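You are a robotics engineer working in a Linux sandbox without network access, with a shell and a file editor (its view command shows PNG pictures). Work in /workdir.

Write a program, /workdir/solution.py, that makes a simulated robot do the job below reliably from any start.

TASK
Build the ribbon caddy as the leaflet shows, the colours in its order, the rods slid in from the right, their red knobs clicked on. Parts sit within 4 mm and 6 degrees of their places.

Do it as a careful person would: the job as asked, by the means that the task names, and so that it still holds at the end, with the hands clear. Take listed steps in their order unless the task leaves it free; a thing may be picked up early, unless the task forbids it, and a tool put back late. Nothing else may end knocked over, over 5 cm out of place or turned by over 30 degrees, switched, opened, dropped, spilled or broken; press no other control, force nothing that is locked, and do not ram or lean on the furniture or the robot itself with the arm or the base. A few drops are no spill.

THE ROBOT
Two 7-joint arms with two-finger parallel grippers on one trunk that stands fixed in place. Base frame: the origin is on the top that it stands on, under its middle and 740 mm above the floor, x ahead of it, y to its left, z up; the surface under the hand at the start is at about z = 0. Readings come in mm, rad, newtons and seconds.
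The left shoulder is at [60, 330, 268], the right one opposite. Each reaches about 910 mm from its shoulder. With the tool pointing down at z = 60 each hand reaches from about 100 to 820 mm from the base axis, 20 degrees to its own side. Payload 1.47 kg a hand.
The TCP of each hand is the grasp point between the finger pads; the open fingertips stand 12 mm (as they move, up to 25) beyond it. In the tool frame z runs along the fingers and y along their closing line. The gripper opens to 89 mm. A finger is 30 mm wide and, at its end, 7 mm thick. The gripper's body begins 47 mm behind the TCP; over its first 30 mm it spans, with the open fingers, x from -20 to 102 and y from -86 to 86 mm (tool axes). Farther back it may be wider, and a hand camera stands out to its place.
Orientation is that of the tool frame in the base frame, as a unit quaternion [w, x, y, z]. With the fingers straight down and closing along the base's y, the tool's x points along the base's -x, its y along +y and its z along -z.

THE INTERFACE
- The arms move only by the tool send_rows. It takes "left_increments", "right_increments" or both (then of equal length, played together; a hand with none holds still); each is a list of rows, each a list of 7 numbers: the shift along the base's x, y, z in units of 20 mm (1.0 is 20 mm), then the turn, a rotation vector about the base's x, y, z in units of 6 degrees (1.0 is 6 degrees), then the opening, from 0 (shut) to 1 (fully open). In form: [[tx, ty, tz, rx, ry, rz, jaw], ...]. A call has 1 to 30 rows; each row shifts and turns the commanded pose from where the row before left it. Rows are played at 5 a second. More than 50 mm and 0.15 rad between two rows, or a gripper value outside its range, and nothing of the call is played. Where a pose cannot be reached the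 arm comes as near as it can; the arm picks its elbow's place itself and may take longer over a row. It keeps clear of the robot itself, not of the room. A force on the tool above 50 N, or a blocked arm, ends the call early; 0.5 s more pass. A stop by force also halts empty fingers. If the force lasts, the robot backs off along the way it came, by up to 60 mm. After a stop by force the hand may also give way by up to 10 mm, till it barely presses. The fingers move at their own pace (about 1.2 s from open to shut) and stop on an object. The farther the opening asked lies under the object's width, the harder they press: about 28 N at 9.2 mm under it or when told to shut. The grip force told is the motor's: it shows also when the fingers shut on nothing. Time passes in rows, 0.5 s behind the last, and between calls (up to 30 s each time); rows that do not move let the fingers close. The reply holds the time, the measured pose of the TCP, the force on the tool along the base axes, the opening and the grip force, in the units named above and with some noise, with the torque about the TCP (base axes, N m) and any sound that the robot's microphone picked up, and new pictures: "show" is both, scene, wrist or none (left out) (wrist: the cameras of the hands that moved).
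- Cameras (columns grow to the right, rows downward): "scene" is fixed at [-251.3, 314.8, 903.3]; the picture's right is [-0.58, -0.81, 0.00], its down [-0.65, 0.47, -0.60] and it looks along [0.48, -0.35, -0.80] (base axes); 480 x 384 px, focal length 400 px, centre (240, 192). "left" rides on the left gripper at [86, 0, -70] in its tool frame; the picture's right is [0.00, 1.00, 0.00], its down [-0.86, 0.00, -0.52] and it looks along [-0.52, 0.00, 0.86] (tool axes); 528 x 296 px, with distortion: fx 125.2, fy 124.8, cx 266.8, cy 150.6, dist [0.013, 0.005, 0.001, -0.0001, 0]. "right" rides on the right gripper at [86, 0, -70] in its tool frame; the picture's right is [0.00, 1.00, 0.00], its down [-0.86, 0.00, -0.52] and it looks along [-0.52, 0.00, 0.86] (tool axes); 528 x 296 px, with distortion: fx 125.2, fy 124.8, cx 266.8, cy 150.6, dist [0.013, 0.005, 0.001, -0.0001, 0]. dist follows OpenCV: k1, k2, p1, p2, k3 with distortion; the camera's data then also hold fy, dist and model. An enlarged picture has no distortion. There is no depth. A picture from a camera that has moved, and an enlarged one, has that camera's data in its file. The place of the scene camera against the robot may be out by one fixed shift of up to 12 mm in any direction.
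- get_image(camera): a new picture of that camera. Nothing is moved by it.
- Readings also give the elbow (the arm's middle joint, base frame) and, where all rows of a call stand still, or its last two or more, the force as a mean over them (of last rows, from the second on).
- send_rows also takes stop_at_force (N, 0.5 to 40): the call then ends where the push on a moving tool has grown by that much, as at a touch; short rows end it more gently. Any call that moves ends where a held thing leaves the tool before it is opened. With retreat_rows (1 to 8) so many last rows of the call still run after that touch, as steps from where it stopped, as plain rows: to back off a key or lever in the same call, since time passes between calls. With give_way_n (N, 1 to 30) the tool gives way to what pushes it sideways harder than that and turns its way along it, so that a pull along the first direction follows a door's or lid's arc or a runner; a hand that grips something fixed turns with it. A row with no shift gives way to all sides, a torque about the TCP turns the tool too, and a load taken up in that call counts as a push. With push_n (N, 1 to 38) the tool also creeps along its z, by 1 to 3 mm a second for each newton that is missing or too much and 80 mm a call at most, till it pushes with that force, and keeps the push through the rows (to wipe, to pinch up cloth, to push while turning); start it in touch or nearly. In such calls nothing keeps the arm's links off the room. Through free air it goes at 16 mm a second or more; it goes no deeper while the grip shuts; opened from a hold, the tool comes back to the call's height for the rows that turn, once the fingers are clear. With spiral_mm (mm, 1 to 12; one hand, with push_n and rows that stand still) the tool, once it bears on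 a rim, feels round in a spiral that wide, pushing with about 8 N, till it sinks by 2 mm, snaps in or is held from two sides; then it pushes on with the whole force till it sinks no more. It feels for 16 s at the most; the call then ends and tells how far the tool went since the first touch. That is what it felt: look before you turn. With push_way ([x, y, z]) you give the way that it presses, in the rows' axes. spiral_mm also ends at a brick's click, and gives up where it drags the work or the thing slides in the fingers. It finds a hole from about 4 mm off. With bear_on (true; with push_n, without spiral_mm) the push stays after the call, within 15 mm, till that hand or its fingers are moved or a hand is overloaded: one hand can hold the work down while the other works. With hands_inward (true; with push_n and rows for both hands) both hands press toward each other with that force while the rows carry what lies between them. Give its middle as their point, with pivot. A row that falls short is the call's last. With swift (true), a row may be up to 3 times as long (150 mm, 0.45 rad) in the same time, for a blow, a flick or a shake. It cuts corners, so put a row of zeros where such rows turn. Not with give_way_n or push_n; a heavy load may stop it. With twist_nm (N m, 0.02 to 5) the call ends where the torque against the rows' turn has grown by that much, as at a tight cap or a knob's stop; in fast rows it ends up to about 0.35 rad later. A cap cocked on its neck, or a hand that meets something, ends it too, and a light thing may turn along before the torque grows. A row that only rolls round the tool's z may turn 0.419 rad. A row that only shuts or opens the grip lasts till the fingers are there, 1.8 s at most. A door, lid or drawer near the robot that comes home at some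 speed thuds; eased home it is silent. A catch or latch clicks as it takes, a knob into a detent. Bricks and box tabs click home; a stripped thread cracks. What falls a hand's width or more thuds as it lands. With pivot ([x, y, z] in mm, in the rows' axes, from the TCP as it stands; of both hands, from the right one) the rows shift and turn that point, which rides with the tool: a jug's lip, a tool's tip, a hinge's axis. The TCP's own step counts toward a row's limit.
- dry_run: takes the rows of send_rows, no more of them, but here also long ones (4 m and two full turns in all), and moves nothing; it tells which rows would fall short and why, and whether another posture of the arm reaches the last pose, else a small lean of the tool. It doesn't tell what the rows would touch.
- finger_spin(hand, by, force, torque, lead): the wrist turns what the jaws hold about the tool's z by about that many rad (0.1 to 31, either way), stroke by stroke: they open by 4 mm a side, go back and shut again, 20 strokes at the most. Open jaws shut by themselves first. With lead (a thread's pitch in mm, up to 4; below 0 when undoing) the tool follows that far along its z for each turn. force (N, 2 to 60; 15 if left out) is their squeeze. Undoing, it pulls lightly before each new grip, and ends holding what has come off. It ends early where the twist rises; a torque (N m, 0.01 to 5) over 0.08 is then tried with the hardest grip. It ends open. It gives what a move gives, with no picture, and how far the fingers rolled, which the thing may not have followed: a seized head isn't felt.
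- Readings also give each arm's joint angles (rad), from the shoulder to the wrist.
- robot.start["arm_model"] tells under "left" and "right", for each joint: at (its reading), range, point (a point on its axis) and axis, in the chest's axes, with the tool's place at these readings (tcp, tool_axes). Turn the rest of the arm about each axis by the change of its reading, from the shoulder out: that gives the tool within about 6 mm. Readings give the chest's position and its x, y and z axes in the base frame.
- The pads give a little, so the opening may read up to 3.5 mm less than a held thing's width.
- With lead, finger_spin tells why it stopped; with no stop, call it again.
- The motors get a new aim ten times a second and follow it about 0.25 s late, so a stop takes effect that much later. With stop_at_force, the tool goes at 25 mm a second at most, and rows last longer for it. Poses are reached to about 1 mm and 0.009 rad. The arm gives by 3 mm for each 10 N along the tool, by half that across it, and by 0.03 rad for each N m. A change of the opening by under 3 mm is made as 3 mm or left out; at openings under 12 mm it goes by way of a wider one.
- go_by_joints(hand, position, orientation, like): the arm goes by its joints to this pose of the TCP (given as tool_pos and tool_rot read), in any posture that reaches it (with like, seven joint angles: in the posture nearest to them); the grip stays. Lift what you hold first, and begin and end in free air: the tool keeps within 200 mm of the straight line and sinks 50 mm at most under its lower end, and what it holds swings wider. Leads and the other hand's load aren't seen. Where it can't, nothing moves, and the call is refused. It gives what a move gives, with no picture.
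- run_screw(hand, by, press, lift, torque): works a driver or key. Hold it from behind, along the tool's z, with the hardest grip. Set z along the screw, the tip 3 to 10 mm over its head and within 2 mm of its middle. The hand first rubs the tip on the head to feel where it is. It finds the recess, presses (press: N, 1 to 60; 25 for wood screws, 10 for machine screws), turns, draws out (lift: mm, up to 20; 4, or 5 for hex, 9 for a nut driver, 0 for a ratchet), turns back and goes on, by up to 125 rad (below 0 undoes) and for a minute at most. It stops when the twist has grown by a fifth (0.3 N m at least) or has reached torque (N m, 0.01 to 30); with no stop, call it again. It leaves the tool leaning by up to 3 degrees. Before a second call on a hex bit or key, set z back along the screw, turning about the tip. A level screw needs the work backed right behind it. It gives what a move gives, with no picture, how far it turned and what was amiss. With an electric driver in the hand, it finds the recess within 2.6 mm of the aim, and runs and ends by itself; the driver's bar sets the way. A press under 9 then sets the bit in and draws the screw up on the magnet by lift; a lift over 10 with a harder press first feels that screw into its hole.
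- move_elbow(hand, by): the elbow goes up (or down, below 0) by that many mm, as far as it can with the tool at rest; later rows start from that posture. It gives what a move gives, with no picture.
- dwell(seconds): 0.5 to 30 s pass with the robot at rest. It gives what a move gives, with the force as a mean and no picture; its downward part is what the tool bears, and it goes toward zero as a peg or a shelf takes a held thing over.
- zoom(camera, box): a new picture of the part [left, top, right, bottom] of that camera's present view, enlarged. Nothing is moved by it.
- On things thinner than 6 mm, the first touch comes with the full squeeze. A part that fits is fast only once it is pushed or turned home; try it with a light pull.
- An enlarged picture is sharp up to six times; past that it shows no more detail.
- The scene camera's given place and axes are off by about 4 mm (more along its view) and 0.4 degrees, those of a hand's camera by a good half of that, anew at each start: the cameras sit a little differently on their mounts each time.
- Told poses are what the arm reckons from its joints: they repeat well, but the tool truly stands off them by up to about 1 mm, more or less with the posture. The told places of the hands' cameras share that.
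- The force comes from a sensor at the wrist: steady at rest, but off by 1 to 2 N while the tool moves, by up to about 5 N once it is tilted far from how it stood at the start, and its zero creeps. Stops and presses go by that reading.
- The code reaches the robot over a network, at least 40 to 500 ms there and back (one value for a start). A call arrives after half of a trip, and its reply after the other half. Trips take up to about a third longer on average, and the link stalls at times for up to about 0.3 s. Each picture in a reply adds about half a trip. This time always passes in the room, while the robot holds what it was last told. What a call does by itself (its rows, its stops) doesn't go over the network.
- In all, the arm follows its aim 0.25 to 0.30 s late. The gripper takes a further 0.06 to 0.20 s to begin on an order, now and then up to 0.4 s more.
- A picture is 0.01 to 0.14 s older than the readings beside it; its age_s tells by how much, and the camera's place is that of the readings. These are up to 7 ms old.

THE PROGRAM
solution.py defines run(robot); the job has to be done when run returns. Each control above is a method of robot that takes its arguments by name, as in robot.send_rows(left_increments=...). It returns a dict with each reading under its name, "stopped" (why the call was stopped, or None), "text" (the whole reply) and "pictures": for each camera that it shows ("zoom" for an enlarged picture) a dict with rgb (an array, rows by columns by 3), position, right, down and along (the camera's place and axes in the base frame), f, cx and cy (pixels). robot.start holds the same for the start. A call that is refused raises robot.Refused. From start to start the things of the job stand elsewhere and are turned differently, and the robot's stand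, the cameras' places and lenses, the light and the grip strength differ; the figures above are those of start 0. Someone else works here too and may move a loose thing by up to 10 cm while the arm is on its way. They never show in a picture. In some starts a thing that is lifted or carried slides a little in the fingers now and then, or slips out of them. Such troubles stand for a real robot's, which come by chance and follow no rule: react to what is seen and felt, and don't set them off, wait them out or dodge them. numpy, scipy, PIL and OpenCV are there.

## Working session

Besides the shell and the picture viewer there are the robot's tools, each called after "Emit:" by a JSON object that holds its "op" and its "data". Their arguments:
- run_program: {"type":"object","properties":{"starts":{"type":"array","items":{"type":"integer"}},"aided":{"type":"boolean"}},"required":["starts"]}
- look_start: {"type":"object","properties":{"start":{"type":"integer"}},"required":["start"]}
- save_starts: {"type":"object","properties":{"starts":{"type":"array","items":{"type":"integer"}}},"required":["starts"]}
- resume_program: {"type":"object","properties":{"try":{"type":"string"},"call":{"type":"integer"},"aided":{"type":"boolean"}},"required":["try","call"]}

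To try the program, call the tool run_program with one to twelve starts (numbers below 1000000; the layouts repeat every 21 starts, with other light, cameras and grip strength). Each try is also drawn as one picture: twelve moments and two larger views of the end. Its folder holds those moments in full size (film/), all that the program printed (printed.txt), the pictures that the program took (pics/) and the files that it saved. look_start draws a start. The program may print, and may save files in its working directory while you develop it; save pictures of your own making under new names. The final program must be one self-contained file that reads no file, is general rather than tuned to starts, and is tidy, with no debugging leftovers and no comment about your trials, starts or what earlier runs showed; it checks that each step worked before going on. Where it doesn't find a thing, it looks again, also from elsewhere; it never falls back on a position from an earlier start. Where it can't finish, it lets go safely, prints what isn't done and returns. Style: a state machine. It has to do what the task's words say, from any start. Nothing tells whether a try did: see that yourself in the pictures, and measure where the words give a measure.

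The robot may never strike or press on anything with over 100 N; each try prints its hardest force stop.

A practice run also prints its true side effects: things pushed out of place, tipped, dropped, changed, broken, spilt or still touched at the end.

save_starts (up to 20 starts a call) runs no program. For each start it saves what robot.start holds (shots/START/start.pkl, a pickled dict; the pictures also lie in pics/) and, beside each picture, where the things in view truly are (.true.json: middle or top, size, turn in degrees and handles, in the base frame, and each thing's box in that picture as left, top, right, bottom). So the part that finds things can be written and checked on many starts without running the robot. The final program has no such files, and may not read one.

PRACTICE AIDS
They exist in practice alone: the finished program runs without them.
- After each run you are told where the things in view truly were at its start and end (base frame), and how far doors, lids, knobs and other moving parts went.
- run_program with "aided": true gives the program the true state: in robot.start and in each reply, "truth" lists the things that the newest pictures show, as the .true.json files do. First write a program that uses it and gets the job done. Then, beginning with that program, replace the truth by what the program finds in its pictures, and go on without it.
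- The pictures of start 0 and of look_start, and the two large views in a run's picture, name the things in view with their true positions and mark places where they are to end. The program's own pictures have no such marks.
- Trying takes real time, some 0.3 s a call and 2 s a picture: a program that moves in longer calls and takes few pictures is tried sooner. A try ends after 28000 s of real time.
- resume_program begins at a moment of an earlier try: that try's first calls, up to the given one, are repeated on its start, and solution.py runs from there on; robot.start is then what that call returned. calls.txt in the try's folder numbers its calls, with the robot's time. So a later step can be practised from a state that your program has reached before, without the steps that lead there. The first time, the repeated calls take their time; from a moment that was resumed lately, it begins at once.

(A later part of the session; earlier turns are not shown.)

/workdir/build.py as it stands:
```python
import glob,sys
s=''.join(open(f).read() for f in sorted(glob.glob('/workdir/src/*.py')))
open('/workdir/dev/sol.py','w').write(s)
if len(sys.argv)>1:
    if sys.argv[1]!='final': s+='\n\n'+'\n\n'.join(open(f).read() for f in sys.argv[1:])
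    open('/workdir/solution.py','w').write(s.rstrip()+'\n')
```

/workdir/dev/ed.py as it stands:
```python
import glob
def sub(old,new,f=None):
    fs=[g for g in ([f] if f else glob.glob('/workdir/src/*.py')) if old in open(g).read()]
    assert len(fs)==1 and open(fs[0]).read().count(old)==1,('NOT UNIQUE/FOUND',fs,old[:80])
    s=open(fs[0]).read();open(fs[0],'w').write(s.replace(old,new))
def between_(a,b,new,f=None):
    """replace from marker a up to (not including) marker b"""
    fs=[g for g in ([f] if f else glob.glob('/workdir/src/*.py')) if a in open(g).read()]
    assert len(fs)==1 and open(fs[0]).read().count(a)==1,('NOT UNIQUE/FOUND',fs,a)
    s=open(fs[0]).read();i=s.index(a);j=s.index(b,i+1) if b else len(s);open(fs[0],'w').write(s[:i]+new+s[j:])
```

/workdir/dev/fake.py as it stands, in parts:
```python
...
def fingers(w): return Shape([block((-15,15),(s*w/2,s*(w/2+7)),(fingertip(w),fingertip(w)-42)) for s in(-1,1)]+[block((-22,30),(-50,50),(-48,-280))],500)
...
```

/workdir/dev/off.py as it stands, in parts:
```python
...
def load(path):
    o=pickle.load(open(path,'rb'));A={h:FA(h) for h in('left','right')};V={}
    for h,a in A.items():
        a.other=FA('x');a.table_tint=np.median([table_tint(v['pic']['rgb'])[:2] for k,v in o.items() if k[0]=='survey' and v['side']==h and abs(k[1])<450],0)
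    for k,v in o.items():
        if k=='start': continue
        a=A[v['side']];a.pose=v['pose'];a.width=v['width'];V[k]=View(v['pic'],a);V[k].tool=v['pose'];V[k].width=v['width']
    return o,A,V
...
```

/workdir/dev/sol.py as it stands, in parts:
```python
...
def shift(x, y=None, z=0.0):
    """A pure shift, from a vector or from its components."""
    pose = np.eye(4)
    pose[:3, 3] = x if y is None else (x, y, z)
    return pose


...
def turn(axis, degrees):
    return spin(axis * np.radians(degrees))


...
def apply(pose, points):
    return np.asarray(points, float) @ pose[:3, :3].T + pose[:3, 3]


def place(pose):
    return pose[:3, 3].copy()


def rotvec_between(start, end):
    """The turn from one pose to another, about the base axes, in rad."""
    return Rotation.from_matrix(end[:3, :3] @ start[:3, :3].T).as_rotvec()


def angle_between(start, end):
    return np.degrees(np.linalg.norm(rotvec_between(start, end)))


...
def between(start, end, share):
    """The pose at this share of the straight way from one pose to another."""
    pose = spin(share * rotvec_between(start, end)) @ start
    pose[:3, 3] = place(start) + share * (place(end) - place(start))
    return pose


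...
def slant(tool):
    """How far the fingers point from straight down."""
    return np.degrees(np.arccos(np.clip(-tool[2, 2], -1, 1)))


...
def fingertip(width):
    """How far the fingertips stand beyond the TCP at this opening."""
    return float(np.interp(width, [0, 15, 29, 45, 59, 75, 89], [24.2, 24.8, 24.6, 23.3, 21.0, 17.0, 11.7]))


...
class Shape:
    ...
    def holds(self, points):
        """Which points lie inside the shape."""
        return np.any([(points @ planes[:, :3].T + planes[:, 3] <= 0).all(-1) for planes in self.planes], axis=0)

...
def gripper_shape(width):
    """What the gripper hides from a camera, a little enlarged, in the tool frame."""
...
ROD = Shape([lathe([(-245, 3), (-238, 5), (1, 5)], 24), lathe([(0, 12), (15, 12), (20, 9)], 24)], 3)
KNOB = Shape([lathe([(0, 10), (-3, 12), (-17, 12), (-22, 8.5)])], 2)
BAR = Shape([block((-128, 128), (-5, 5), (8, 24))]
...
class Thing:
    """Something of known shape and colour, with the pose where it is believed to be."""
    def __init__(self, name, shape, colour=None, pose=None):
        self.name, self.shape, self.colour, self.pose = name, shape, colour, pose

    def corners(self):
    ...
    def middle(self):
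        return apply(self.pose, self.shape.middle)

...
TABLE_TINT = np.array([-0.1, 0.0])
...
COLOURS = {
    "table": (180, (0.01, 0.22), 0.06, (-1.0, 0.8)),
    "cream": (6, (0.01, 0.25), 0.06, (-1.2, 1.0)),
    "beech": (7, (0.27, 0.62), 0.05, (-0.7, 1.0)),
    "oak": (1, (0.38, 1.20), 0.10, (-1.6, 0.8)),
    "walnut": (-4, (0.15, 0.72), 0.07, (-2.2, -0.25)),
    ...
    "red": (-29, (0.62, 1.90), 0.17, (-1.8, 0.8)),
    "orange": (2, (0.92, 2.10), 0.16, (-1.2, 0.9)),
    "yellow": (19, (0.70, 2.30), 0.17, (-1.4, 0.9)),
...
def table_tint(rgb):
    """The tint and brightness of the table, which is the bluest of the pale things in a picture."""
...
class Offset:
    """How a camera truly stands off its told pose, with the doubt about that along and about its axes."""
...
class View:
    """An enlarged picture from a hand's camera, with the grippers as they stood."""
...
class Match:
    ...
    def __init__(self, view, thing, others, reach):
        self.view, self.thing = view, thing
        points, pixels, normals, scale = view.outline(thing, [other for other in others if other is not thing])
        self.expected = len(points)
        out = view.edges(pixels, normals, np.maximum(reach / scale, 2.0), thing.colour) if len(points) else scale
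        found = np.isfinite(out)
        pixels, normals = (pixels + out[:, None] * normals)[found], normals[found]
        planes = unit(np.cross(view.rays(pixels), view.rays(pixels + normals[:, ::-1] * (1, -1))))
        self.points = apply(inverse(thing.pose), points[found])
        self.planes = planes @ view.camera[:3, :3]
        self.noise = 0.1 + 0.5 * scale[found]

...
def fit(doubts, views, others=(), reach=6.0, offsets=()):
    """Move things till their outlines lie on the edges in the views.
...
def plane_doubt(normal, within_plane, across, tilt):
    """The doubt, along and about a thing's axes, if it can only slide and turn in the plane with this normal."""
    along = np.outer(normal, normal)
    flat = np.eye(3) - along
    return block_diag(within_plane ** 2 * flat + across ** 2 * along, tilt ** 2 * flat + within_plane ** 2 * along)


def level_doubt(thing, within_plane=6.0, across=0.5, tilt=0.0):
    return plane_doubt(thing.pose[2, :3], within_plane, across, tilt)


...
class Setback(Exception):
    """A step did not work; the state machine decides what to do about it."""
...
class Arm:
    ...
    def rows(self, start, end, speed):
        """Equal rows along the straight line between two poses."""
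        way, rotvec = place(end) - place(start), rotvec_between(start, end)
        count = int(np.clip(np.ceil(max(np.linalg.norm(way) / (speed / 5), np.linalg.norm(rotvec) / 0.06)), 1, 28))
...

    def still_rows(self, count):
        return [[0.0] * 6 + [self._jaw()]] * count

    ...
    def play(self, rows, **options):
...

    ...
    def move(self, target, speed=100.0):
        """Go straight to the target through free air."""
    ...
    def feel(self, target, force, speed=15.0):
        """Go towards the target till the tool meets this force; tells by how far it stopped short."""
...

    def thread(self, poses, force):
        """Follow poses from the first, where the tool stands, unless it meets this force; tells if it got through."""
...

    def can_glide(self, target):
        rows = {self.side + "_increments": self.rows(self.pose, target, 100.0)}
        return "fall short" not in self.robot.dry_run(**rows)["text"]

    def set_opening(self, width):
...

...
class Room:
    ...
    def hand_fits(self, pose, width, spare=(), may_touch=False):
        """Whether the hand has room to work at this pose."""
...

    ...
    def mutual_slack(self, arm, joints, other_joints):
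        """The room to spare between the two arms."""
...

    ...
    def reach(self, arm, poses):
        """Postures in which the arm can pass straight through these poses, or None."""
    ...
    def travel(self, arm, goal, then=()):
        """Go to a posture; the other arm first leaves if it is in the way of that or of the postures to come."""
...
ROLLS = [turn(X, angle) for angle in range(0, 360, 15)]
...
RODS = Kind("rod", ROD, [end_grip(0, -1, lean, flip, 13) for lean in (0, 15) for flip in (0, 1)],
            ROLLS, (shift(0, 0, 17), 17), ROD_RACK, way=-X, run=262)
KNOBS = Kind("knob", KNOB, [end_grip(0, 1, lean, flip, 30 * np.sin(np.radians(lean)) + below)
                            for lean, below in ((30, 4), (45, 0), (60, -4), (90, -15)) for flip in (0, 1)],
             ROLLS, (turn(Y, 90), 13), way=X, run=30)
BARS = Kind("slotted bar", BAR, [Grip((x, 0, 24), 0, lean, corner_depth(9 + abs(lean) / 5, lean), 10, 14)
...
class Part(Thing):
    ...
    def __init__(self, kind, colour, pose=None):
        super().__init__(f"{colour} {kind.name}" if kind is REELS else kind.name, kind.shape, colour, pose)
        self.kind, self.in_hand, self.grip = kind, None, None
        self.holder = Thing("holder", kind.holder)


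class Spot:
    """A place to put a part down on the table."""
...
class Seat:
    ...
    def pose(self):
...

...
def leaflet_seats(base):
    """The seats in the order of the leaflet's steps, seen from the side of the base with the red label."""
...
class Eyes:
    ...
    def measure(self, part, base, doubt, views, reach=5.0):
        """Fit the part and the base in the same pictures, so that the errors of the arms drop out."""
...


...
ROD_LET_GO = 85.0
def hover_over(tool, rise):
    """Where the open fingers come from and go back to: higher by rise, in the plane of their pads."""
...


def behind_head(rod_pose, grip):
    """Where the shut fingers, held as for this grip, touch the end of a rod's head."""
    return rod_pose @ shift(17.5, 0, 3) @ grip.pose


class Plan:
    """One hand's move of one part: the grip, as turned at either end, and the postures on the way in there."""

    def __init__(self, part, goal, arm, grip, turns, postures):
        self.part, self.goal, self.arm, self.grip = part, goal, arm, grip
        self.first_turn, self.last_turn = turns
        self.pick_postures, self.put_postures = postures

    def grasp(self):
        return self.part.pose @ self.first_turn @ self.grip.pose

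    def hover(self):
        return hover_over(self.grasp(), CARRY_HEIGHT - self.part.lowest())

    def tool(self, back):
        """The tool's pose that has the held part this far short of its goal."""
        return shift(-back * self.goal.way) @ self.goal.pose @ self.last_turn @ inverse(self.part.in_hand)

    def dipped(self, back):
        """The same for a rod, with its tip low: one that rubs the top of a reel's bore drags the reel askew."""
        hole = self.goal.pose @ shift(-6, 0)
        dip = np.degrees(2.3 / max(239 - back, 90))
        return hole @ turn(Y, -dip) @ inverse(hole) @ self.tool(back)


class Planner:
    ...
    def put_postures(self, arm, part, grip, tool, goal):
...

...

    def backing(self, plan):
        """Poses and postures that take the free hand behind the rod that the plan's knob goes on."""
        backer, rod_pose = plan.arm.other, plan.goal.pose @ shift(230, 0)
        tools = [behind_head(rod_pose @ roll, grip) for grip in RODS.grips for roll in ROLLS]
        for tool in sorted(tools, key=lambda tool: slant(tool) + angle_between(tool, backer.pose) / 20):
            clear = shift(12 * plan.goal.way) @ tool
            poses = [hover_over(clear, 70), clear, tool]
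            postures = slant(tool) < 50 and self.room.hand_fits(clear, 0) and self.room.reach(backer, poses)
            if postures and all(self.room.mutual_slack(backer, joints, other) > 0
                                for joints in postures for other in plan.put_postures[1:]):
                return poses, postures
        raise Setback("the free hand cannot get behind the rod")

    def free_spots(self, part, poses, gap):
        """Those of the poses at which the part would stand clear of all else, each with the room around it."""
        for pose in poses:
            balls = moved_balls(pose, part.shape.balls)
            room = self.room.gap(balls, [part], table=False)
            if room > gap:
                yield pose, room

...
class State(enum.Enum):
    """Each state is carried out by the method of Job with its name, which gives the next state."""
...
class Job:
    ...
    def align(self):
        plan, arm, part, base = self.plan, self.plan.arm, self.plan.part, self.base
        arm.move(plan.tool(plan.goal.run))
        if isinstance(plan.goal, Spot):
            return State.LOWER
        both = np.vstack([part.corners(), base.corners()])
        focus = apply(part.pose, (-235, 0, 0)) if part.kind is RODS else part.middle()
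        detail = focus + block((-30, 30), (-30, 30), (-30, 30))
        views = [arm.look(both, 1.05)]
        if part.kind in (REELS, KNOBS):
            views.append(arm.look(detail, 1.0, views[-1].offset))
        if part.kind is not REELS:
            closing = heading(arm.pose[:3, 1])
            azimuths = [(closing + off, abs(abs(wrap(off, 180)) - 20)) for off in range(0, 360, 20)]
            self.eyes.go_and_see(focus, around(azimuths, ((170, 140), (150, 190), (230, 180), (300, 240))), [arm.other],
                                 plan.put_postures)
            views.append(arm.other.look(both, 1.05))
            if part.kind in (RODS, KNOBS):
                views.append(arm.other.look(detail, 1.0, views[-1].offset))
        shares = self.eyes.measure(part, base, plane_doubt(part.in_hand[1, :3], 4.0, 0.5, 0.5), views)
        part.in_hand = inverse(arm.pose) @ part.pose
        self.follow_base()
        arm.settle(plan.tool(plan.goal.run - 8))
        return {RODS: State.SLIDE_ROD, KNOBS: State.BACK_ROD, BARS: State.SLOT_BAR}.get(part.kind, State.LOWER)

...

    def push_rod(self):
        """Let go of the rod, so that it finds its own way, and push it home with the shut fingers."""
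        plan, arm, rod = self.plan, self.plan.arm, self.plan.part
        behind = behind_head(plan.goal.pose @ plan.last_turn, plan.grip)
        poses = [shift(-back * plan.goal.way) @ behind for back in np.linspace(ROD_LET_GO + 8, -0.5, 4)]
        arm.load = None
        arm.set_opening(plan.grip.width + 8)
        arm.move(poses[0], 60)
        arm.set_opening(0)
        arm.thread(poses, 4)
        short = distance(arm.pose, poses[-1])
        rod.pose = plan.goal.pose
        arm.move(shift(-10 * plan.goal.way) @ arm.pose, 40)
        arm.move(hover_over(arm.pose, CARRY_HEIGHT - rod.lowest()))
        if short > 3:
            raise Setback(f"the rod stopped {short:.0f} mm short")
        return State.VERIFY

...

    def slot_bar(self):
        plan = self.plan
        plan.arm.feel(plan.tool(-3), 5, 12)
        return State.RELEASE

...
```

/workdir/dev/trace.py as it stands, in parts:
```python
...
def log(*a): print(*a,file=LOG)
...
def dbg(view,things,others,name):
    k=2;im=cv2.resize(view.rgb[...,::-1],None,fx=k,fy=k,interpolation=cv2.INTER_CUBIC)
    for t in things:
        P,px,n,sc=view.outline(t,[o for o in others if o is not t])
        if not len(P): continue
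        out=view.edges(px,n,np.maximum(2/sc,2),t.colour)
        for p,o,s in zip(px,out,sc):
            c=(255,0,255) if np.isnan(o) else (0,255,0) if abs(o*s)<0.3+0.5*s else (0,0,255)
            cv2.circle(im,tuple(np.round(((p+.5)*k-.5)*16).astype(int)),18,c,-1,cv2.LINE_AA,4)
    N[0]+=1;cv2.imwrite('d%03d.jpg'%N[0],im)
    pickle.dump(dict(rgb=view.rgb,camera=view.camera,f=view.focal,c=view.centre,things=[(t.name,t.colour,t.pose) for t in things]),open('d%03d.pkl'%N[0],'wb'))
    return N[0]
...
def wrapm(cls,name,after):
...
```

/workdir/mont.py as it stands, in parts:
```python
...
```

```bash
cd /workdir && grep -v "taken" runs/025_*/log.txt; cat runs/025_*/printed.txt | tail
```

```text
[440 0s] ALIGN
   measure base 0.97 [-0.14  0.13  0.02  0.02  0.03  0.01] part 0.93 fill 0.86 [ 1.49 -0.87 -0.01 -0.   -0.38 -0.32] rel [378.65  38.39  53.21] d [1, 2, 3]
[450 884s] SLIDE_ROD
[461 906s] PUSH_ROD
[469 925s] VERIFY
   measure base 0.77 [ 0.5  -0.35 -0.25 -0.01 -0.02 -0.11] part 0.47 fill 0.40 [-0.12  0.07 -0.1   0.02  0.04  0.02] rel [114.32  39.64  52.62] d [4, 5]
   truth reel rod [ 0.76  0.16 -0.22] -179.0 90
[471 925s] CHOOSE
  PLAN rod [ 466. -349.   17.] -> front rod [ 207. -259.   52.] right grip 3 slant 15/15 [-0.46  0.28  0.    2.31  0.39  0.69 -2.28] [ 0.28 -0.22 -0.5   2.86 -2.85 -0.55  1.1 ]
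[471 925s] APPROACH
   confirm rod 0.89 fill 0.97 [-0.26 -0.72 -0.01  0.    0.   -0.27] d 6
   confirm rod 0.86 fill 0.98 [-0.15  0.17 -0.01 -0.    0.   -0.  ] d 7
[476 937s] GRASP
   feel right 8 N short -0.7 off [-0.01  0.82  0.65 -0.01  0.05 -0.03] F [0.4 0.4 1.2] w 38.0
[480 948s] CARRY
   REFUSED go_by_joints it found no way there; nothing moved [-0.6  -0.04 -0.33  2.18 -1.95 -0.19 -0.53]
   REFUSED go_by_joints it found no way there; nothing moved [-0.64  0.16 -0.5   2.22 -2.93 -1.03  0.29]
[493 972s] ALIGN
   measure base 0.93 [-0.11  0.41  0.26 -0.01 -0.    0.08] part 0.94 fill 0.89 [ 1.29  0.52 -0.32 -0.   -0.17  0.14] rel [377.9  -39.5   52.13] d [8, 9, 10]
[505 993s] SLIDE_ROD
[516 1016s] PUSH_ROD
[524 1035s] VERIFY
   measure base 1.00 [-0.   -0.25 -0.2  -0.    0.03  0.03] part 0.69 fill 0.67 [-0.59  0.39  1.17 -0.1  -0.44  0.36] rel [114.37 -38.41  53.92] d [11, 12]
   truth satin ribbon reel [ 0.59  1.72 -1.28] -180.0 90
[526 1035s] CHOOSE
   cpu 6
  PLAN knob [ 355. -505.   11.] -> spot [360.  50.   0.] right grip 6 slant 0/0 [-0.53  0.03  0.    2.71  0.    0.4  -2.33] [ 0.9   0.38  0.    2.19 -0.    0.57 -2.24]
[526 1035s] APPROACH
   confirm knob 0.61 fill 0.93 [ 0.05  0.23 -0.27 -0.14  0.    0.  ] d 13
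   confirm knob 0.63 fill 0.92 [ 0.06 -0.09  0.29  0.04  0.   -0.  ] d 14
[534 1060s] GRASP
   feel right 8 N short -0.2 off [-0.83 -0.34  0.23 -0.16 -0.02 -0.03] F [ 0.2 -0.2  0.3] w 38.0
[538 1071s] CARRY
[543 1083s] ALIGN
[544 1087s] LOWER
   feel right 5 N short 3.1 off [ 0.65  0.73 -3.03  0.05  0.02  0.03] F [0.4 0.5 0.8] w 23.9
[545 1089s] RELEASE
[547 1094s] VERIFY
   confirm knob 0.57 fill 0.94 [ 0.04 -0.36  0.53  1.46  0.   -0.  ] d 15
   truth slotted bar [115.64  82.47   1.04] -82.0 0
[548 1094s] CHOOSE
  PLAN knob [360.  51.  11.] -> back knob [283. -29.  52.] left grip 1 slant 60/30 [ 1.26  0.8   0.    2.72  0.84 -1.28  0.32] [0.99 0.01 0.   2.66 1.49 0.27 1.15]
[548 1094s] APPROACH
   confirm knob 0.74 fill 0.97 [ 0.04 -0.51  1.56 -1.97 -0.   -0.  ] d 16
   confirm knob 0.76 fill 0.97 [ 0.04  0.18 -0.24  0.14  0.   -0.  ] d 17
[559 1115s] GRASP
   feel left 8 N short -0.2 off [ 0.27  0.81  0.5  -0.07 -0.22 -0.23] F [-0.4  0.5  0.5] w 38.4
[563 1127s] CARRY
   REFUSED go_by_joints it found no way there; nothing moved [ 1.17 -0.04  0.02  2.84  1.07 -0.32  0.84]
   REFUSED go_by_joints it found no way there; nothing moved [ 0.87 -0.36  0.    2.81  0.89  0.43  1.68]
[569 1136s] ALIGN
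   measure base 0.99 [ 0.01  0.4  -0.27 -0.01 -0.09 -0.05] part 0.87 fill 0.92 [ 0.37  0.41 -0.85 -0.01  6.25  0.01] rel [-145.07   38.24   52.5 ] d [18, 19, 20, 21]
[581 1154s] BACK_ROD
   feel right 6 N short 0.0 off [ 0.14 -0.27 -0.04  0.07 -0.02 -0.16] F [0.  0.4 0.5] w 0.0
   feel right 4 N short 0.1 off [-0.07  0.33  0.55  0.07 -0.02  0.4 ] F [0.3 0.  0.7] w 0.0
[585 1166s] CLICK_KNOB
0 pos [-22.1   0.1   0.2] F [0. 0. 0.] backer [0. 0. 0.] [0. 0. 0.] 23.9
        caddy [0, 0, 20]/0 end pa[-109, -1, 47]/0 end pa[109, 0, 46]/0 reel r[3, 39, 53]/90 reel r[3, -39, 52]/90 end kn[433, -71, 11]/0 end kn[-147, 39, 53]/96 panel [256, 3, 9]/0 reel r[-284, -68, 11]/0
0 pos [-19.9   0.3  -0.1] F [-0.3  0.  -0.2] backer [0. 0. 0.] [-0.1 -0.3 -0.1] 23.9
1 pos [-18.2  -0.6  -0.1] F [-0.1  0.1 -0.5] backer [0. 0. 0.] [ 0.1 -0.1 -0.1] 23.9
2 pos [-15.9  -0.3  -0.2] F [-0.  -0.2 -0.4] backer [0. 0. 0.] [-0.1 -0.2 -0.2] 23.9
3 pos [-13.4  -0.1  -0.4] F [-0.1 -0.1 -0.5] backer [0. 0. 0.] [-0.1 -0.2  0. ] 23.9
        caddy [0, 0, 20]/0 end pa[-109, -1, 47]/0 end pa[109, 0, 46]/0 reel r[3, 39, 53]/90 reel r[3, -39, 52]/90 end kn[433, -71, 11]/0 end kn[-139, 39, 53]/96 panel [256, 3, 9]/0
4 pos [-12.7  -0.2  -0.4] F [-0.  -0.2 -0.3] backer [0. 0. 0.] [-0.1  0.2 -0.1] 23.9
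5 pos [-10.    0.2  -0.4] F [ 0.1 -0.  -0.2] backer [0. 0. 0.] [-0.1 -0.2 -0.2] 23.9
6 pos [-8.2 -0.8 -0.7] F [ 0.1  0.2 -0.4] backer [0. 0. 0.] [ 0.1 -0.2 -0. ] 23.9
7 pos [-6.  -0.5 -0.4] F [ 0.2  0.2 -0.4] backer [0. 0. 0.] [-0.1  0.   0. ] 23.9
        caddy [0, 0, 20]/0 end pa[-109, -1, 47]/0 end pa[109, 0, 46]/0 reel r[3, 39, 53]/90 reel r[3, -39, 52]/90 end kn[433, -71, 11]/0 end kn[-131, 38, 53]/96 panel [256, 3, 9]/0
8 pos [-4.3 -0.4 -0.4] F [-2.5  0.4 -1.1] backer [ 0.3 -0.1 -0.1] [ 1.8 -0.2 -0.1] 23.9
9 pos [-4.  -0.4 -1.2] F [-3.7  0.3 -0.6] backer [-0.5  0.  -0.1] [ 4.3 -0.4  0.2] 23.9
10 pos [-4.6 -0.4 -1. ] F [-6.1  0.4 -1.1] backer [-1.4  0.   0.1] [6.4 0.1 0.5] 23.9
11 pos [-4.3 -0.5 -1. ] F [-7.6  0.8 -0.5] backer [-1.2 -0.1  0. ] [7.5 0.1 0.6] 23.9
        caddy [0, 0, 20]/0 end pa[-108, 0, 47]/0 end pa[108, 0, 46]/3 reel r[2, 39, 53]/90 reel r[2, -39, 52]/90 end kn[433, -71, 11]/0 end kn[-130, 39, 52]/96 panel [256, 3, 9]/0
12 pos [-4.9 -0.5 -0.9] F [-8.9  0.6  0.4] backer [-2.1 -0.4  0. ] [10.4  0.2  1.1] 23.9
13 pos [-4.4 -0.3 -0.9] F [-10.   -0.1   0.9] backer [-2.3 -0.4  0.1] [13.1  0.1  1.7] 23.9
14 pos [-3.7 -0.1 -0.9] F [-10.4  -0.    0.8] backer [-2.7 -0.6  0.1] [16.3 -0.6  2.3] 23.9
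15 pos [-3.5 -0.1 -0.9] F [-12.3  -0.4   1.8] backer [-2.9 -0.6  0.2] [17.3 -0.3  2.1] 23.9
        caddy [0, 0, 20]/0 end pa[-109, 0, 47]/0 end pa[106, 0, 47]/6 reel r[0, 39, 53]/90 reel r[0, -39, 52]/90 end kn[433, -71, 11]/0 end kn[-129, 39, 52]/96 panel [256, 3, 9]/0
16 pos [-3.4  0.  -0.9] F [-14.1  -0.3   2.5] backer [-3.5 -0.7  0.4] [23.3  0.6  3. ] 23.9
   TEXT 609 send_rows  ['heard: snap']
17 pos [-3.5 -0.1 -0.9] F [-16.   0.   3.] backer [-3.7 -0.5  0.4] [25.4 -0.7  3.5] 23.9
18 pos [-3.3  0.1 -1.2] F [-17.9  -0.4   3.5] backer [-4.  -0.7  0.4] [29.1  0.4  2.9] 23.7
19 pos [-0.5  0.  -2.1] F [-15.1   0.4   1.2] backer [-5.9 -0.7  0.7] [23.9 -0.2  3. ] 23.7
        caddy [-2, -1, 21]/0 end pa[-111, 0, 47]/0 end pa[103, -1, 47]/7 reel r[-3, 39, 54]/90 reel r[-2, -39, 53]/90 end kn[433, -71, 11]/0 end kn[-131, 39, 52]/94 panel [256, 3, 9]/0
20 pos [-0.8  0.  -2. ] F [-15.3   0.2   1.6] backer [-6.2 -0.6  0.6] [26.8  0.1  4.6] 23.7
21 pos [-1.3 -0.1 -2. ] F [-18.5  -0.4   2.3] backer [-6.9 -0.3  0.8] [29.4  0.8  2.8] 23.7
22 pos [-1.   0.  -1.9] F [-21.2   0.4   3.5] backer [-7.  -0.4  0.8] [31.5  0.8  3.1] 23.7
23 pos [-1.  0. -2.] F [-22.3  -1.1   4.1] backer [-7.3 -0.4  0.8] [34.3  0.5  3.6] 23.7
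        caddy [-3, -1, 21]/0 end pa[-112, 0, 47]/0 end pa[102, -1, 47]/8 reel r[-4, 39, 54]/90 reel r[-4, -39, 53]/90 end kn[433, -71, 11]/0 end kn[-132, 39, 53]/93 panel [256, 3, 9]/0
24 pos [-1.   0.1 -1.9] F [-24.   -1.3   5.2] backer [-8.5 -0.8  0.8] [37.1  0.2  6.8] 23.7
25 pos [-0.5  0.3 -1.9] F [-24.9  -1.    5.3] backer [-8.6 -0.7  0.8] [39.5  0.6  4.7] 23.7
26 pos [ 0.2  0.3 -1.9] F [-27.9  -2.7   8.9] backer [-8.9 -0.7  0.8] [45.4  1.1  6.8] 23.7
27 pos [-0.   0.3 -1.8] F [-29.1  -2.5   7.6] backer [-9.2 -0.8  0.7] [44.6  1.9  4.9] 23.7
        caddy [-5, -1, 21]/0 end pa[-111, 0, 47]/6 end pa[100, -1, 47]/8 reel r[-6, 38, 54]/90 reel r[-5, -40, 53]/90 end kn[433, -71, 11]/0 end kn[-134, 39, 54]/92 panel [256, 3, 9]/0
        caddy [-5, -1, 21]/0 end pa[-111, 0, 47]/6 end pa[100, -1, 47]/8 reel r[-6, 38, 54]/90 reel r[-5, -40, 53]/90 end kn[433, -71, 11]/0 end kn[-134, 39, 54]/92 panel [256, 3, 9]/0
0 pos [ 0.1  0.3 -1.8] F [-27.3  -0.9   6.3] backer [-9.3 -0.7  0.8] [41.1 -0.1  6.8] 23.7
-1 pos [ 0.2  0.3 -1.9] F [-26.4  -1.5   8. ] backer [-9.2 -0.6  0.8] [37.5 -0.   6.2] 23.7
-2 pos [ 0.2  0.3 -1.8] F [-23.8  -1.7   5.5] backer [-9.1 -0.5  0.7] [33.5  0.2  5.9] 23.7
-3 pos [ 0.3  0.3 -1.8] F [-22.   -0.5   6.2] backer [-9.  -0.5  0.7] [29.3  0.5  5.2] 23.7
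-4 pos [ 0.4  0.3 -1.8] F [-20.2  -1.    5.6] backer [-8.8 -0.4  0.6] [24.1 -0.8  5.1] 23.7
-5 pos [ 0.3  0.3 -1.8] F [-18.6  -1.5   5.2] backer [-8.9 -0.3  0.5] [23.6 -0.7  4.9] 23.7
-6 pos [ 0.3  0.2 -1.8] F [-15.9  -0.1   3.5] backer [-8.7 -0.3  0.7] [19.1  0.   2.6] 23.7
-7 pos [ 0.3  0.2 -1.8] F [-14.3  -0.4   2.9] backer [-8.6 -0.6  0.8] [15.8 -0.2  3.8] 23.7
-8 pos [ 0.2  0.2 -1.9] F [-12.4  -0.7   2.1] backer [-8.3 -0.3  0.5] [10.3 -1.3  3.5] 23.7
-9 pos [-0.  -0.1 -1.9] F [-9.7  0.7 -0.4] backer [-7.7 -0.2  0.4] [ 6.4 -0.2  0.8] 23.7
-10 pos [-0.  -0.2 -1.7] F [-7.1  0.9 -2.1] backer [-7.5 -0.1  0.3] [ 4.7 -0.6  1. ] 23.7
-11 pos [ 0.1 -0.3 -1.6] F [-6.  -0.1 -0.2] backer [-7.3 -0.2  0.4] [ 1.3 -0.   0.5] 23.7
        caddy [-5, -1, 21]/0 end pa[-110, -1, 48]/6 end pa[101, -1, 47]/6 reel r[-4, 39, 54]/90 reel r[-4, -39, 54]/90 end kn[433, -71, 11]/0 end kn[-134, 38, 54]/92 panel [256, 3, 9]/0
[639 1256s] RELEASE
[642 1263s] VERIFY
   measure base 0.98 [-4.7  -0.34 -0.14  0.01  0.01  0.17] part 0.86 fill 0.97 [-1.14 -0.13 -3.56  0.15  1.09  0.19] rel [-111.32   39.55   49.05] d [22, 23]
   truth end knob [0.03 0.66 0.26] -180.0 90
[644 1263s] CHOOSE
   cpu 6
  PLAN knob [ 178. -577.   11.] -> spot [360.  50.   0.] right grip 7 slant 0/0 [-1.13 -0.17  0.    2.94  0.    0.37 -1.57] [ 0.9   0.38  0.    2.19 -0.    0.57 -1.45]
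[644 1263s] APPROACH
   confirm knob 0.65 fill 0.90 [ 0.04 -0.08  0.03 -0.65 -0.    0.  ] d 24
   confirm knob 0.67 fill 0.88 [ 0.05 -0.06 -0.48 -0.07  0.   -0.  ] d 25
[649 1278s] GRASP
   feel right 8 N short -0.6 off [ 0.21 -0.    0.59 -0.05  0.22  0.15] F [0.5 0.6 1.1] w 38.0
[653 1289s] CARRY
[658 1303s] ALIGN
[659 1306s] LOWER
   feel right 5 N short 2.6 off [ 0.22  0.39 -2.59 -0.12 -0.17  0.13] F [0.5 0.2 1. ] w 23.7
[660 1309s] RELEASE
[662 1314s] VERIFY
   confirm knob 0.57 fill 0.92 [ 0.04 -0.05  0.76  1.21  0.   -0.  ] d 26
   truth end knob [-0.05 -0.76  0.04] -144.0 0
[663 1314s] CHOOSE
  PLAN knob [360.  51.  11.] -> front knob [205. -25.  52.] left grip 4 slant 30/61 [ 0.82  0.51  0.    1.95 -0.13  1.2  -0.17] [ 0.45  0.7   0.    2.84 -1.09 -1.22 -0.11]
[663 1314s] APPROACH
   confirm knob 0.54 fill 0.90 [ 0.04 -0.25  0.06  0.25 -0.    0.  ] d 27
  !! APPROACH the knob is not where it had been seen
[670 1330s] RECOVER
END 670 1329.9 missing ['front knob', 'back bar', 'front bar']
APPROACH: the knob is not where it had been seen
```

```bash
cd /workdir && python3 mont.py /tmp/m.png 2 0.75 runs/025_start4/d0{14,17,19,21,22,23}.jpg
```

```text
(no output)
```

View /tmp/m.png

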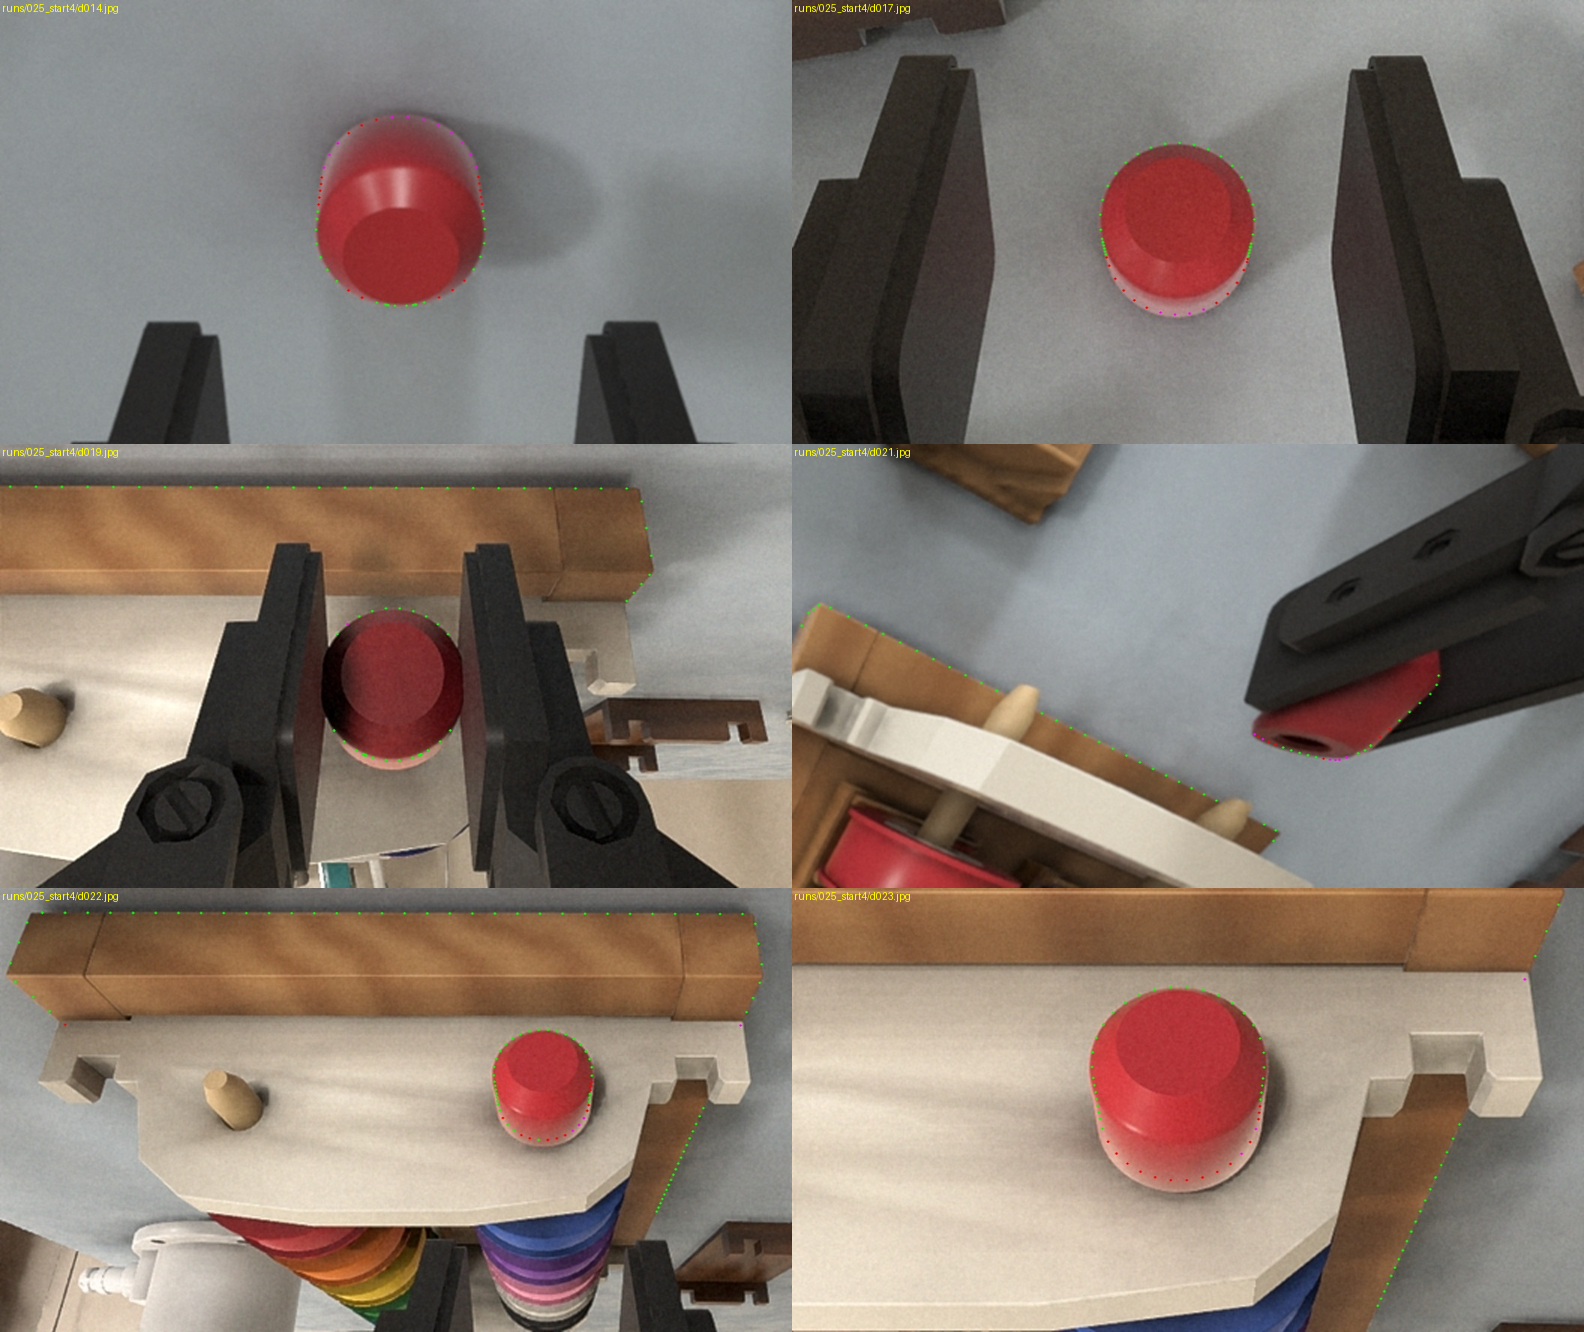

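```bash
cd /workdir && python3 - <<'EOF'
exec(open('/workdir/dev/ed.py').read())
sub("[(0, 10), (-3, 12), (-17, 12), (-22, 8.5)]","[(0, 12), (-16, 12), (-22, 8)]")
EOF
python3 build.py; cat > dev/vw.py <<'EOF'
import sys,pickle,types;sys.path.insert(0,'/workdir/dev')
import sol
from sol import *
np.set_printoptions(precision=2,suppress=True,linewidth=200)
def tw(T): return np.r_[T[:3,3],np.degrees(rotvec_between(np.eye(4),T))]
def vw(f):
    d=pickle.load(open(f,'rb'));v=View.__new__(View);v.rgb=d['rgb'];v.smooth=cv2.GaussianBlur(v.rgb.astype(np.float32),(0,0),.7)
    v.focal,v.centre,v.told_camera=d['f'],d['c'],d['camera'];v.offset=Offset(Offset.POSTURE);v.brightness=table_tint(v.rgb)[2]
    v.grippers=[Thing('g',gripper_shape(round(w)),pose=p) for w,p in d.get('grippers',[])]
    v.arm=types.SimpleNamespace(mount=Offset(Offset.MOUNT),table_tint=d.get('tint',TABLE_TINT))
    return v,d['things']
EOF
sed -i "s/pickle.dump(dict(rgb=view.rgb,/pickle.dump(dict(tint=view.arm.table_tint,grippers=[(a.width,g.pose) for a,g in zip((view.arm,view.arm.other),view.grippers)],rgb=view.rgb,/" dev/trace.py
python3 - <<'EOF'
exec(open('/workdir/dev/vw.py').read())
for name,c in (('red',COLOURS['red']),('a',(-25,(0.22,1.9),0.17,(-1.8,.8))),('b',(-25,(0.12,1.9),0.17,(-2.5,.9))),('c',(-25,(0.3,1.9),0.17,(-2.5,.9)))):
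    COLOURS['k']=c;print(name)
    for n in (13,14,15,16,17,24,25,26,27):
        v,T=vw('/workdir/runs/025_start4/d%03d.pkl'%n);v.arm.table_tint=table_tint(v.rgb)[:2];t=Thing('k',KNOB,'k',T[-1][2]);t.pose[2,3]=0
        s=fit({t:level_doubt(t,3,0)},[v],[],3)[t];print('  ',n,round(s,2),t.middle())
EOF
```

```text
red
   13 0.6 [ 354.91 -505.22   11.  ]
   14 0.62 [ 354.94 -504.95   11.  ]
   15 0.52 [360.79  50.54  11.  ]
   16 0.73 [360.98  52.04  11.  ]
   17 0.75 [360.9   51.79  11.  ]
   24 0.67 [ 177.26 -577.34   11.  ]
   25 0.66 [ 177.73 -577.19   11.  ]
   26 0.5 [360.32  50.42  11.  ]
   27 0.57 [360.13  51.23  11.  ]
a
   13 0.85 [ 354.92 -505.11   11.  ]
   14 0.86 [ 354.93 -505.22   11.  ]
   15 0.77 [360.82  50.6   11.  ]
   16 1.0 [360.93  52.17  11.  ]
   17 0.98 [360.79  51.85  11.  ]
   24 0.77 [ 176.96 -577.53   11.  ]
   25 0.71 [ 177.33 -577.39   11.  ]
   26 0.79 [360.4   50.45  11.  ]
   27 0.91 [359.73  51.87  11.  ]
b
   13 1.0 [ 354.93 -505.14   11.  ]
   14 1.0 [ 355.   -505.05   11.  ]
   15 1.0 [360.77  50.54  11.  ]
   16 1.0 [360.92  52.16  11.  ]
   17 1.0 [360.77  51.82  11.  ]
   24 0.77 [ 177.26 -577.48   11.  ]
   25 0.88 [ 177.52 -577.36   11.  ]
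   26 1.0 [360.32  50.45  11.  ]
   27 0.91 [359.99  51.43  11.  ]
c
   13 0.71 [ 354.96 -505.5    11.  ]
   14 0.73 [ 355.06 -505.44   11.  ]
   15 0.73 [361.27  50.61  11.  ]
   16 0.9 [360.93  52.19  11.  ]
   17 0.75 [360.87  51.83  11.  ]
   24 0.67 [ 177.23 -577.35   11.  ]
   25 0.7 [ 177.56 -577.28   11.  ]
   26 0.73 [360.73  50.18  11.  ]
   27 0.88 [359.74  51.86  11.  ]
```

```bash
cd /workdir
python3 - <<'EOF'
exec(open('/workdir/dev/ed.py').read())
sub('''    "orange": (2,''','''    "rosy": (-25, (0.12, 1.90), 0.17, (-2.5, 0.9)),
    "orange": (2,''')
sub('''        self.name, self.shape, self.colour, self.pose = name, shape, colour, pose
''','''        self.name, self.shape, self.pose = name, shape, pose
        self.colour = self.edge_colour = colour
''')
sub("np.maximum(reach / scale, 2.0), thing.colour)","np.maximum(reach / scale, 2.0), thing.edge_colour)")
sub('''        self.holder = Thing("holder", kind.holder)
''','''        self.holder = Thing("holder", kind.holder)
        if kind is KNOBS:
            self.edge_colour = "rosy"  # their gloss pales the red towards the outline
''')
sub("ROLLS, (turn(Y, 90), 13), way=X, run=30)","ROLLS, (turn(Y, 90), 13), way=X, run=36)")
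between_('def behind_head(','class Plan:','''def pushing(tool, point, way):
    """The tool, turned as it is, placed so that the shut fingers' foremost corner touches a face at this point."""
    side = np.sign(tool[:3, 0] @ way)
    corner, spot = apply(tool, [(15 * side, 0, fingertip(0)), (12 * side, 0, fingertip(0) - 5)])
    return shift(point - spot + way * ((spot - corner) @ way)) @ tool


''')
between_('    def backing(self','    def free_spots(self','''    def backing(self, plan):
        """Poses and postures that take the free hand behind the rod that the plan's knob goes on."""
        backer, seat = plan.arm.other, plan.goal
        head = apply(seat.pose, (230 + ROD.high[0], 0, 0))
        tools = [pushing(seat.pose @ roll @ grip.pose, head, -seat.way) for grip in RODS.grips for roll in ROLLS]
        for tool in sorted(tools, key=lambda tool: slant(tool) + angle_between(tool, backer.pose) / 20):
            clear = shift(12 * seat.way) @ tool
            poses = [hover_over(clear, 70), clear, shift(-1.5 * seat.way) @ tool]
            postures = slant(tool) < 50 and self.room.hand_fits(clear, 0) and self.room.reach(backer, poses)
            if postures and all(self.room.mutual_slack(backer, joints, other) > 0
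                                for joints in postures for other in plan.put_postures[1:]):
                return poses, postures
        raise Setback("the free hand cannot get behind the rod")

''')
between_('    def push_rod(self):','    def slot_bar(self):','''    def get_behind(self, back):
        """Let go of a rod or knob and shut the fingers behind it; gives the tool's pose when it is pushed home."""
        arm, part, seat = self.plan.arm, self.plan.part, self.plan.goal
        end = min(apply(seat.pose, part.shape.corners * X), key=seat.way.dot)
        home = pushing(arm.pose, end, seat.way)
        arm.load = None
        arm.set_opening(part.grip.width + 8)
        arm.move(shift(-(back + 8) * seat.way) @ home, 60)
        arm.set_opening(0)
        return home

    def push_rod(self):
        """Push the rod home loose, so that it finds its own way through the last holes."""
        arm, rod, seat = self.plan.arm, self.plan.part, self.plan.goal
        home = self.get_behind(ROD_LET_GO)
        arm.thread([between(arm.pose, home, share) for share in np.linspace(0, 1, 4)], 4)
        short = (place(home) - place(arm.pose)) @ seat.way
        rod.pose = shift(-short * seat.way) @ seat.pose
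        arm.withdraw(-seat.way)
        if short > 3:
            raise Setback(f"the rod stopped {short:.0f} mm short")
        return State.VERIFY

    def back_rod(self):
        """Put the free hand's shut fingers behind the rod's head, to hold it against the knob."""
        backer = self.plan.arm.other
        poses, postures = self.planner.backing(self.plan)
        self.room.travel(backer, postures[0])
        backer.set_opening(0)
        if backer.feel(poses[1], 6, 25) > 2 or backer.feel(poses[2], 4, 12) > 4:
            raise Setback("the fingers did not get behind the rod")
        return State.CLICK_KNOB

    def click_knob(self):
        """Stick the knob on the rod, then press it with the shut fingers, which push harder than a grip holds."""
        plan, arm, way = self.plan, self.plan.arm, self.plan.goal.way
        if arm.feel(plan.tool(0), 4, 10) > 8:
            raise Setback("the knob missed the rod")
        self.get_behind(5)
        unloaded = arm.force
        for _ in range(20):
            reply = arm.play(arm.rows(np.eye(4), shift(2.5 * way), 10) + arm.still_rows(3))
            clicked = "heard" in reply["text"] and any(sound in reply["text"] for sound in ("snap", "click"))
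            if clicked or (unloaded - arm.force) @ way > 30:
                break
        plan.part.pose = plan.goal.pose
        arm.withdraw(-way)
        arm.other.withdraw(way)
        if not clicked:
            raise Setback("the knob did not click")
        return State.VERIFY

''')
sub('''    def can_glide(self''','''    def withdraw(self, way):
        """Back off this way from what the fingers push, then rise clear."""
        self.play(self.rows(np.eye(4), shift(np.clip(self.force @ way, 0, 30) * 0.6 * way), 40.0) + self.still_rows(2))
        self.move(shift(10 * way) @ self.pose, 40.0)
        self.move(hover_over(self.pose, 70))

    def can_glide(self''')
sub('''        shares = self.eyes.measure(part, base, plane_doubt(part.in_hand[1, :3], 4.0, 0.5, 0.5), views)
''','''        doubt = plane_doubt(part.in_hand[1, :3], 4.0, 0.5, 0.5)
        if part.kind is KNOBS:
            doubt[3:, 3:] /= 100
        shares = self.eyes.measure(part, base, doubt, views)
''')
EOF
cat > dev/x3.py <<'EOF'
def t_play(a,rows,**k):
    r=yield
    if sys._getframe(2).f_code.co_name in('click_knob','withdraw'): log('     ',a.side,place(a.pose),a.force,place(a.other.pose),a.other.force)
wrapm(Arm,'play',t_play)
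EOF
echo "dict(resume='/workdir/runs/025_start4/s0548_CHOOSE.pkl')" > dev/cfg.txt
cat >> dev/x3.py <<'EOF'
def hook(job,robot):
    for s,t in zip(job.seats,leaflet_seats(job.base)): s.point,s.run=t.point,t.run
    for t in job.room.things: t.edge_colour='rosy' if t.shape is KNOB else t.colour
EOF
python3 build.py dev/trace.py dev/x3.py
```

```text
(no output)
```

Emit:
{"op": "resume_program", "data": {"try": "025_start4", "call": 548, "aided": true}}

```text
start 4: the program ran to its end; ended at 1169 s after 40 calls; force stops 0; side effects: rc rod0 is still touched; rc knob1 is still touched; picture: runs/026_start4/film.png
truly, at the start (base frame, mm): caddy base middle [252.0, -131.0, 20.0], turned 89.0 degrees; end panel middle [260.0, -377.0, 40.0], turned -20.0 degrees; slotted bar middle [421.0, 198.0, 12.0], turned -94.0 degrees; end panel middle [243.0, -422.0, 40.0], turned -20.0 degrees; slotted bar middle [476.0, 133.0, 12.0], turned -82.0 degrees; satin ribbon reel middle [306.0, 204.0, 31.0], turned -180.0 degrees; satin ribbon reel middle [178.0, 140.0, 31.0], turned -179.0 degrees; satin ribbon reel middle [306.0, 116.0, 31.0], turned -180.0 degrees; satin ribbon reel middle [176.0, 228.0, 31.0], turned -179.0 degrees; satin ribbon reel middle [306.0, 292.0, 31.0], turned -180.0 degrees; satin ribbon reel middle [179.0, 96.0, 31.0], turned -179.0 degrees; satin ribbon reel middle [306.0, 160.0, 31.0], turned -180.0 degrees; satin ribbon reel middle [177.0, 184.0, 31.0], turned -179.0 degrees; satin ribbon reel middle [306.0, 248.0, 31.0], turned -180.0 degrees; satin ribbon reel middle [180.0, 52.0, 31.0], turned -179.0 degrees; reel rod middle [411.0, -345.0, 17.0], turned 176.0 degrees
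truly, at the end (base frame, mm): caddy base middle [246.0, -144.0, 20.0], turned -90.0 degrees; end panel middle [244.0, -35.0, 46.0], turned 0.0 degrees; end panel middle [247.0, -251.0, 46.0], turned 0.0 degrees; slotted bar middle [476.0, 133.0, 12.0], turned -82.0 degrees; satin ribbon reel middle [206.0, -68.0, 51.0], turned -180.0 degrees; satin ribbon reel middle [206.0, -105.0, 51.0], turned 0.0 degrees; satin ribbon reel middle [207.0, -145.0, 51.0], turned -180.0 degrees; satin ribbon reel middle [207.0, -183.0, 51.0], turned -180.0 degrees; satin ribbon reel middle [207.0, -221.0, 51.0], turned 0.0 degrees; satin ribbon reel middle [284.0, -68.0, 51.0], turned 0.0 degrees; satin ribbon reel middle [284.0, -106.0, 51.0], turned -179.0 degrees; satin ribbon reel middle [285.0, -144.0, 51.0], turned 0.0 degrees; satin ribbon reel middle [285.0, -181.0, 51.0], turned 0.0 degrees; satin ribbon reel middle [285.0, -220.0, 51.0], turned 0.0 degrees; reel rod middle [285.0, -145.0, 52.0], turned 180.0 degrees; reel rod middle [207.0, -146.0, 52.0], turned 180.0 degrees
CLICK_KNOB: the knob missed the rod
```

```bash
cd /workdir; grep -v "taken\|REFUSED\|^\[" runs/026_*/log.txt; cat runs/026_*/printed.txt | tail
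```

```text
  PLAN knob [360.  51.  11.] -> back knob [283. -29.  52.] left grip 1 slant 60/30 [ 1.26  0.8   0.    2.72  0.84 -1.28  0.32] [0.99 0.01 0.   2.66 1.49 0.27 1.15]
   confirm knob 1.00 fill 0.95 [ 0.01 -1.08  1.53  1.08 -0.   -0.  ] d 1
   confirm knob 1.00 fill 0.96 [ 0.    0.09 -0.27 -0.18 -0.   -0.  ] d 2
   feel left 8 N short 0.2 off [ 0.25  0.19  0.01  0.02 -0.03  0.06] F [-0.4  0.5  0.4] w 38.4
   measure base 0.99 [-0.01  0.26 -0.29  0.01 -0.1  -0.1 ] part 0.90 fill 0.91 [ 0.08 -0.41  2.    0.   -0.05 -0.  ] rel [-150.69   38.08   54.27] d [3, 4, 5, 6]
   feel right 6 N short -0.6 off [ 0.44  0.06  0.59 -0.07 -0.01 -0.06] F [0.2 0.2 0.2] w 0.0
   feel right 4 N short 0.3 off [-0.26  0.26 -0.13 -0.07 -0.01 -0.06] F [ 0.4 -0.1  0.6] w 0.0
   feel left 4 N short 11.7 off [10.    0.12 -6.12 -0.01 -0.29  0.11] F [-0.4  0.1  0.9] w 23.9
  !! CLICK_KNOB the knob missed the rod
END 586 1168.6 missing ['back knob', 'front knob', 'back bar', 'front bar']
CLICK_KNOB: the knob missed the rod
```

```bash
cd /workdir && python3 mont.py /tmp/m.png 2 0.7 runs/026_start4/d00{3,4,5,6}.jpg
```

```text
(no output)
```

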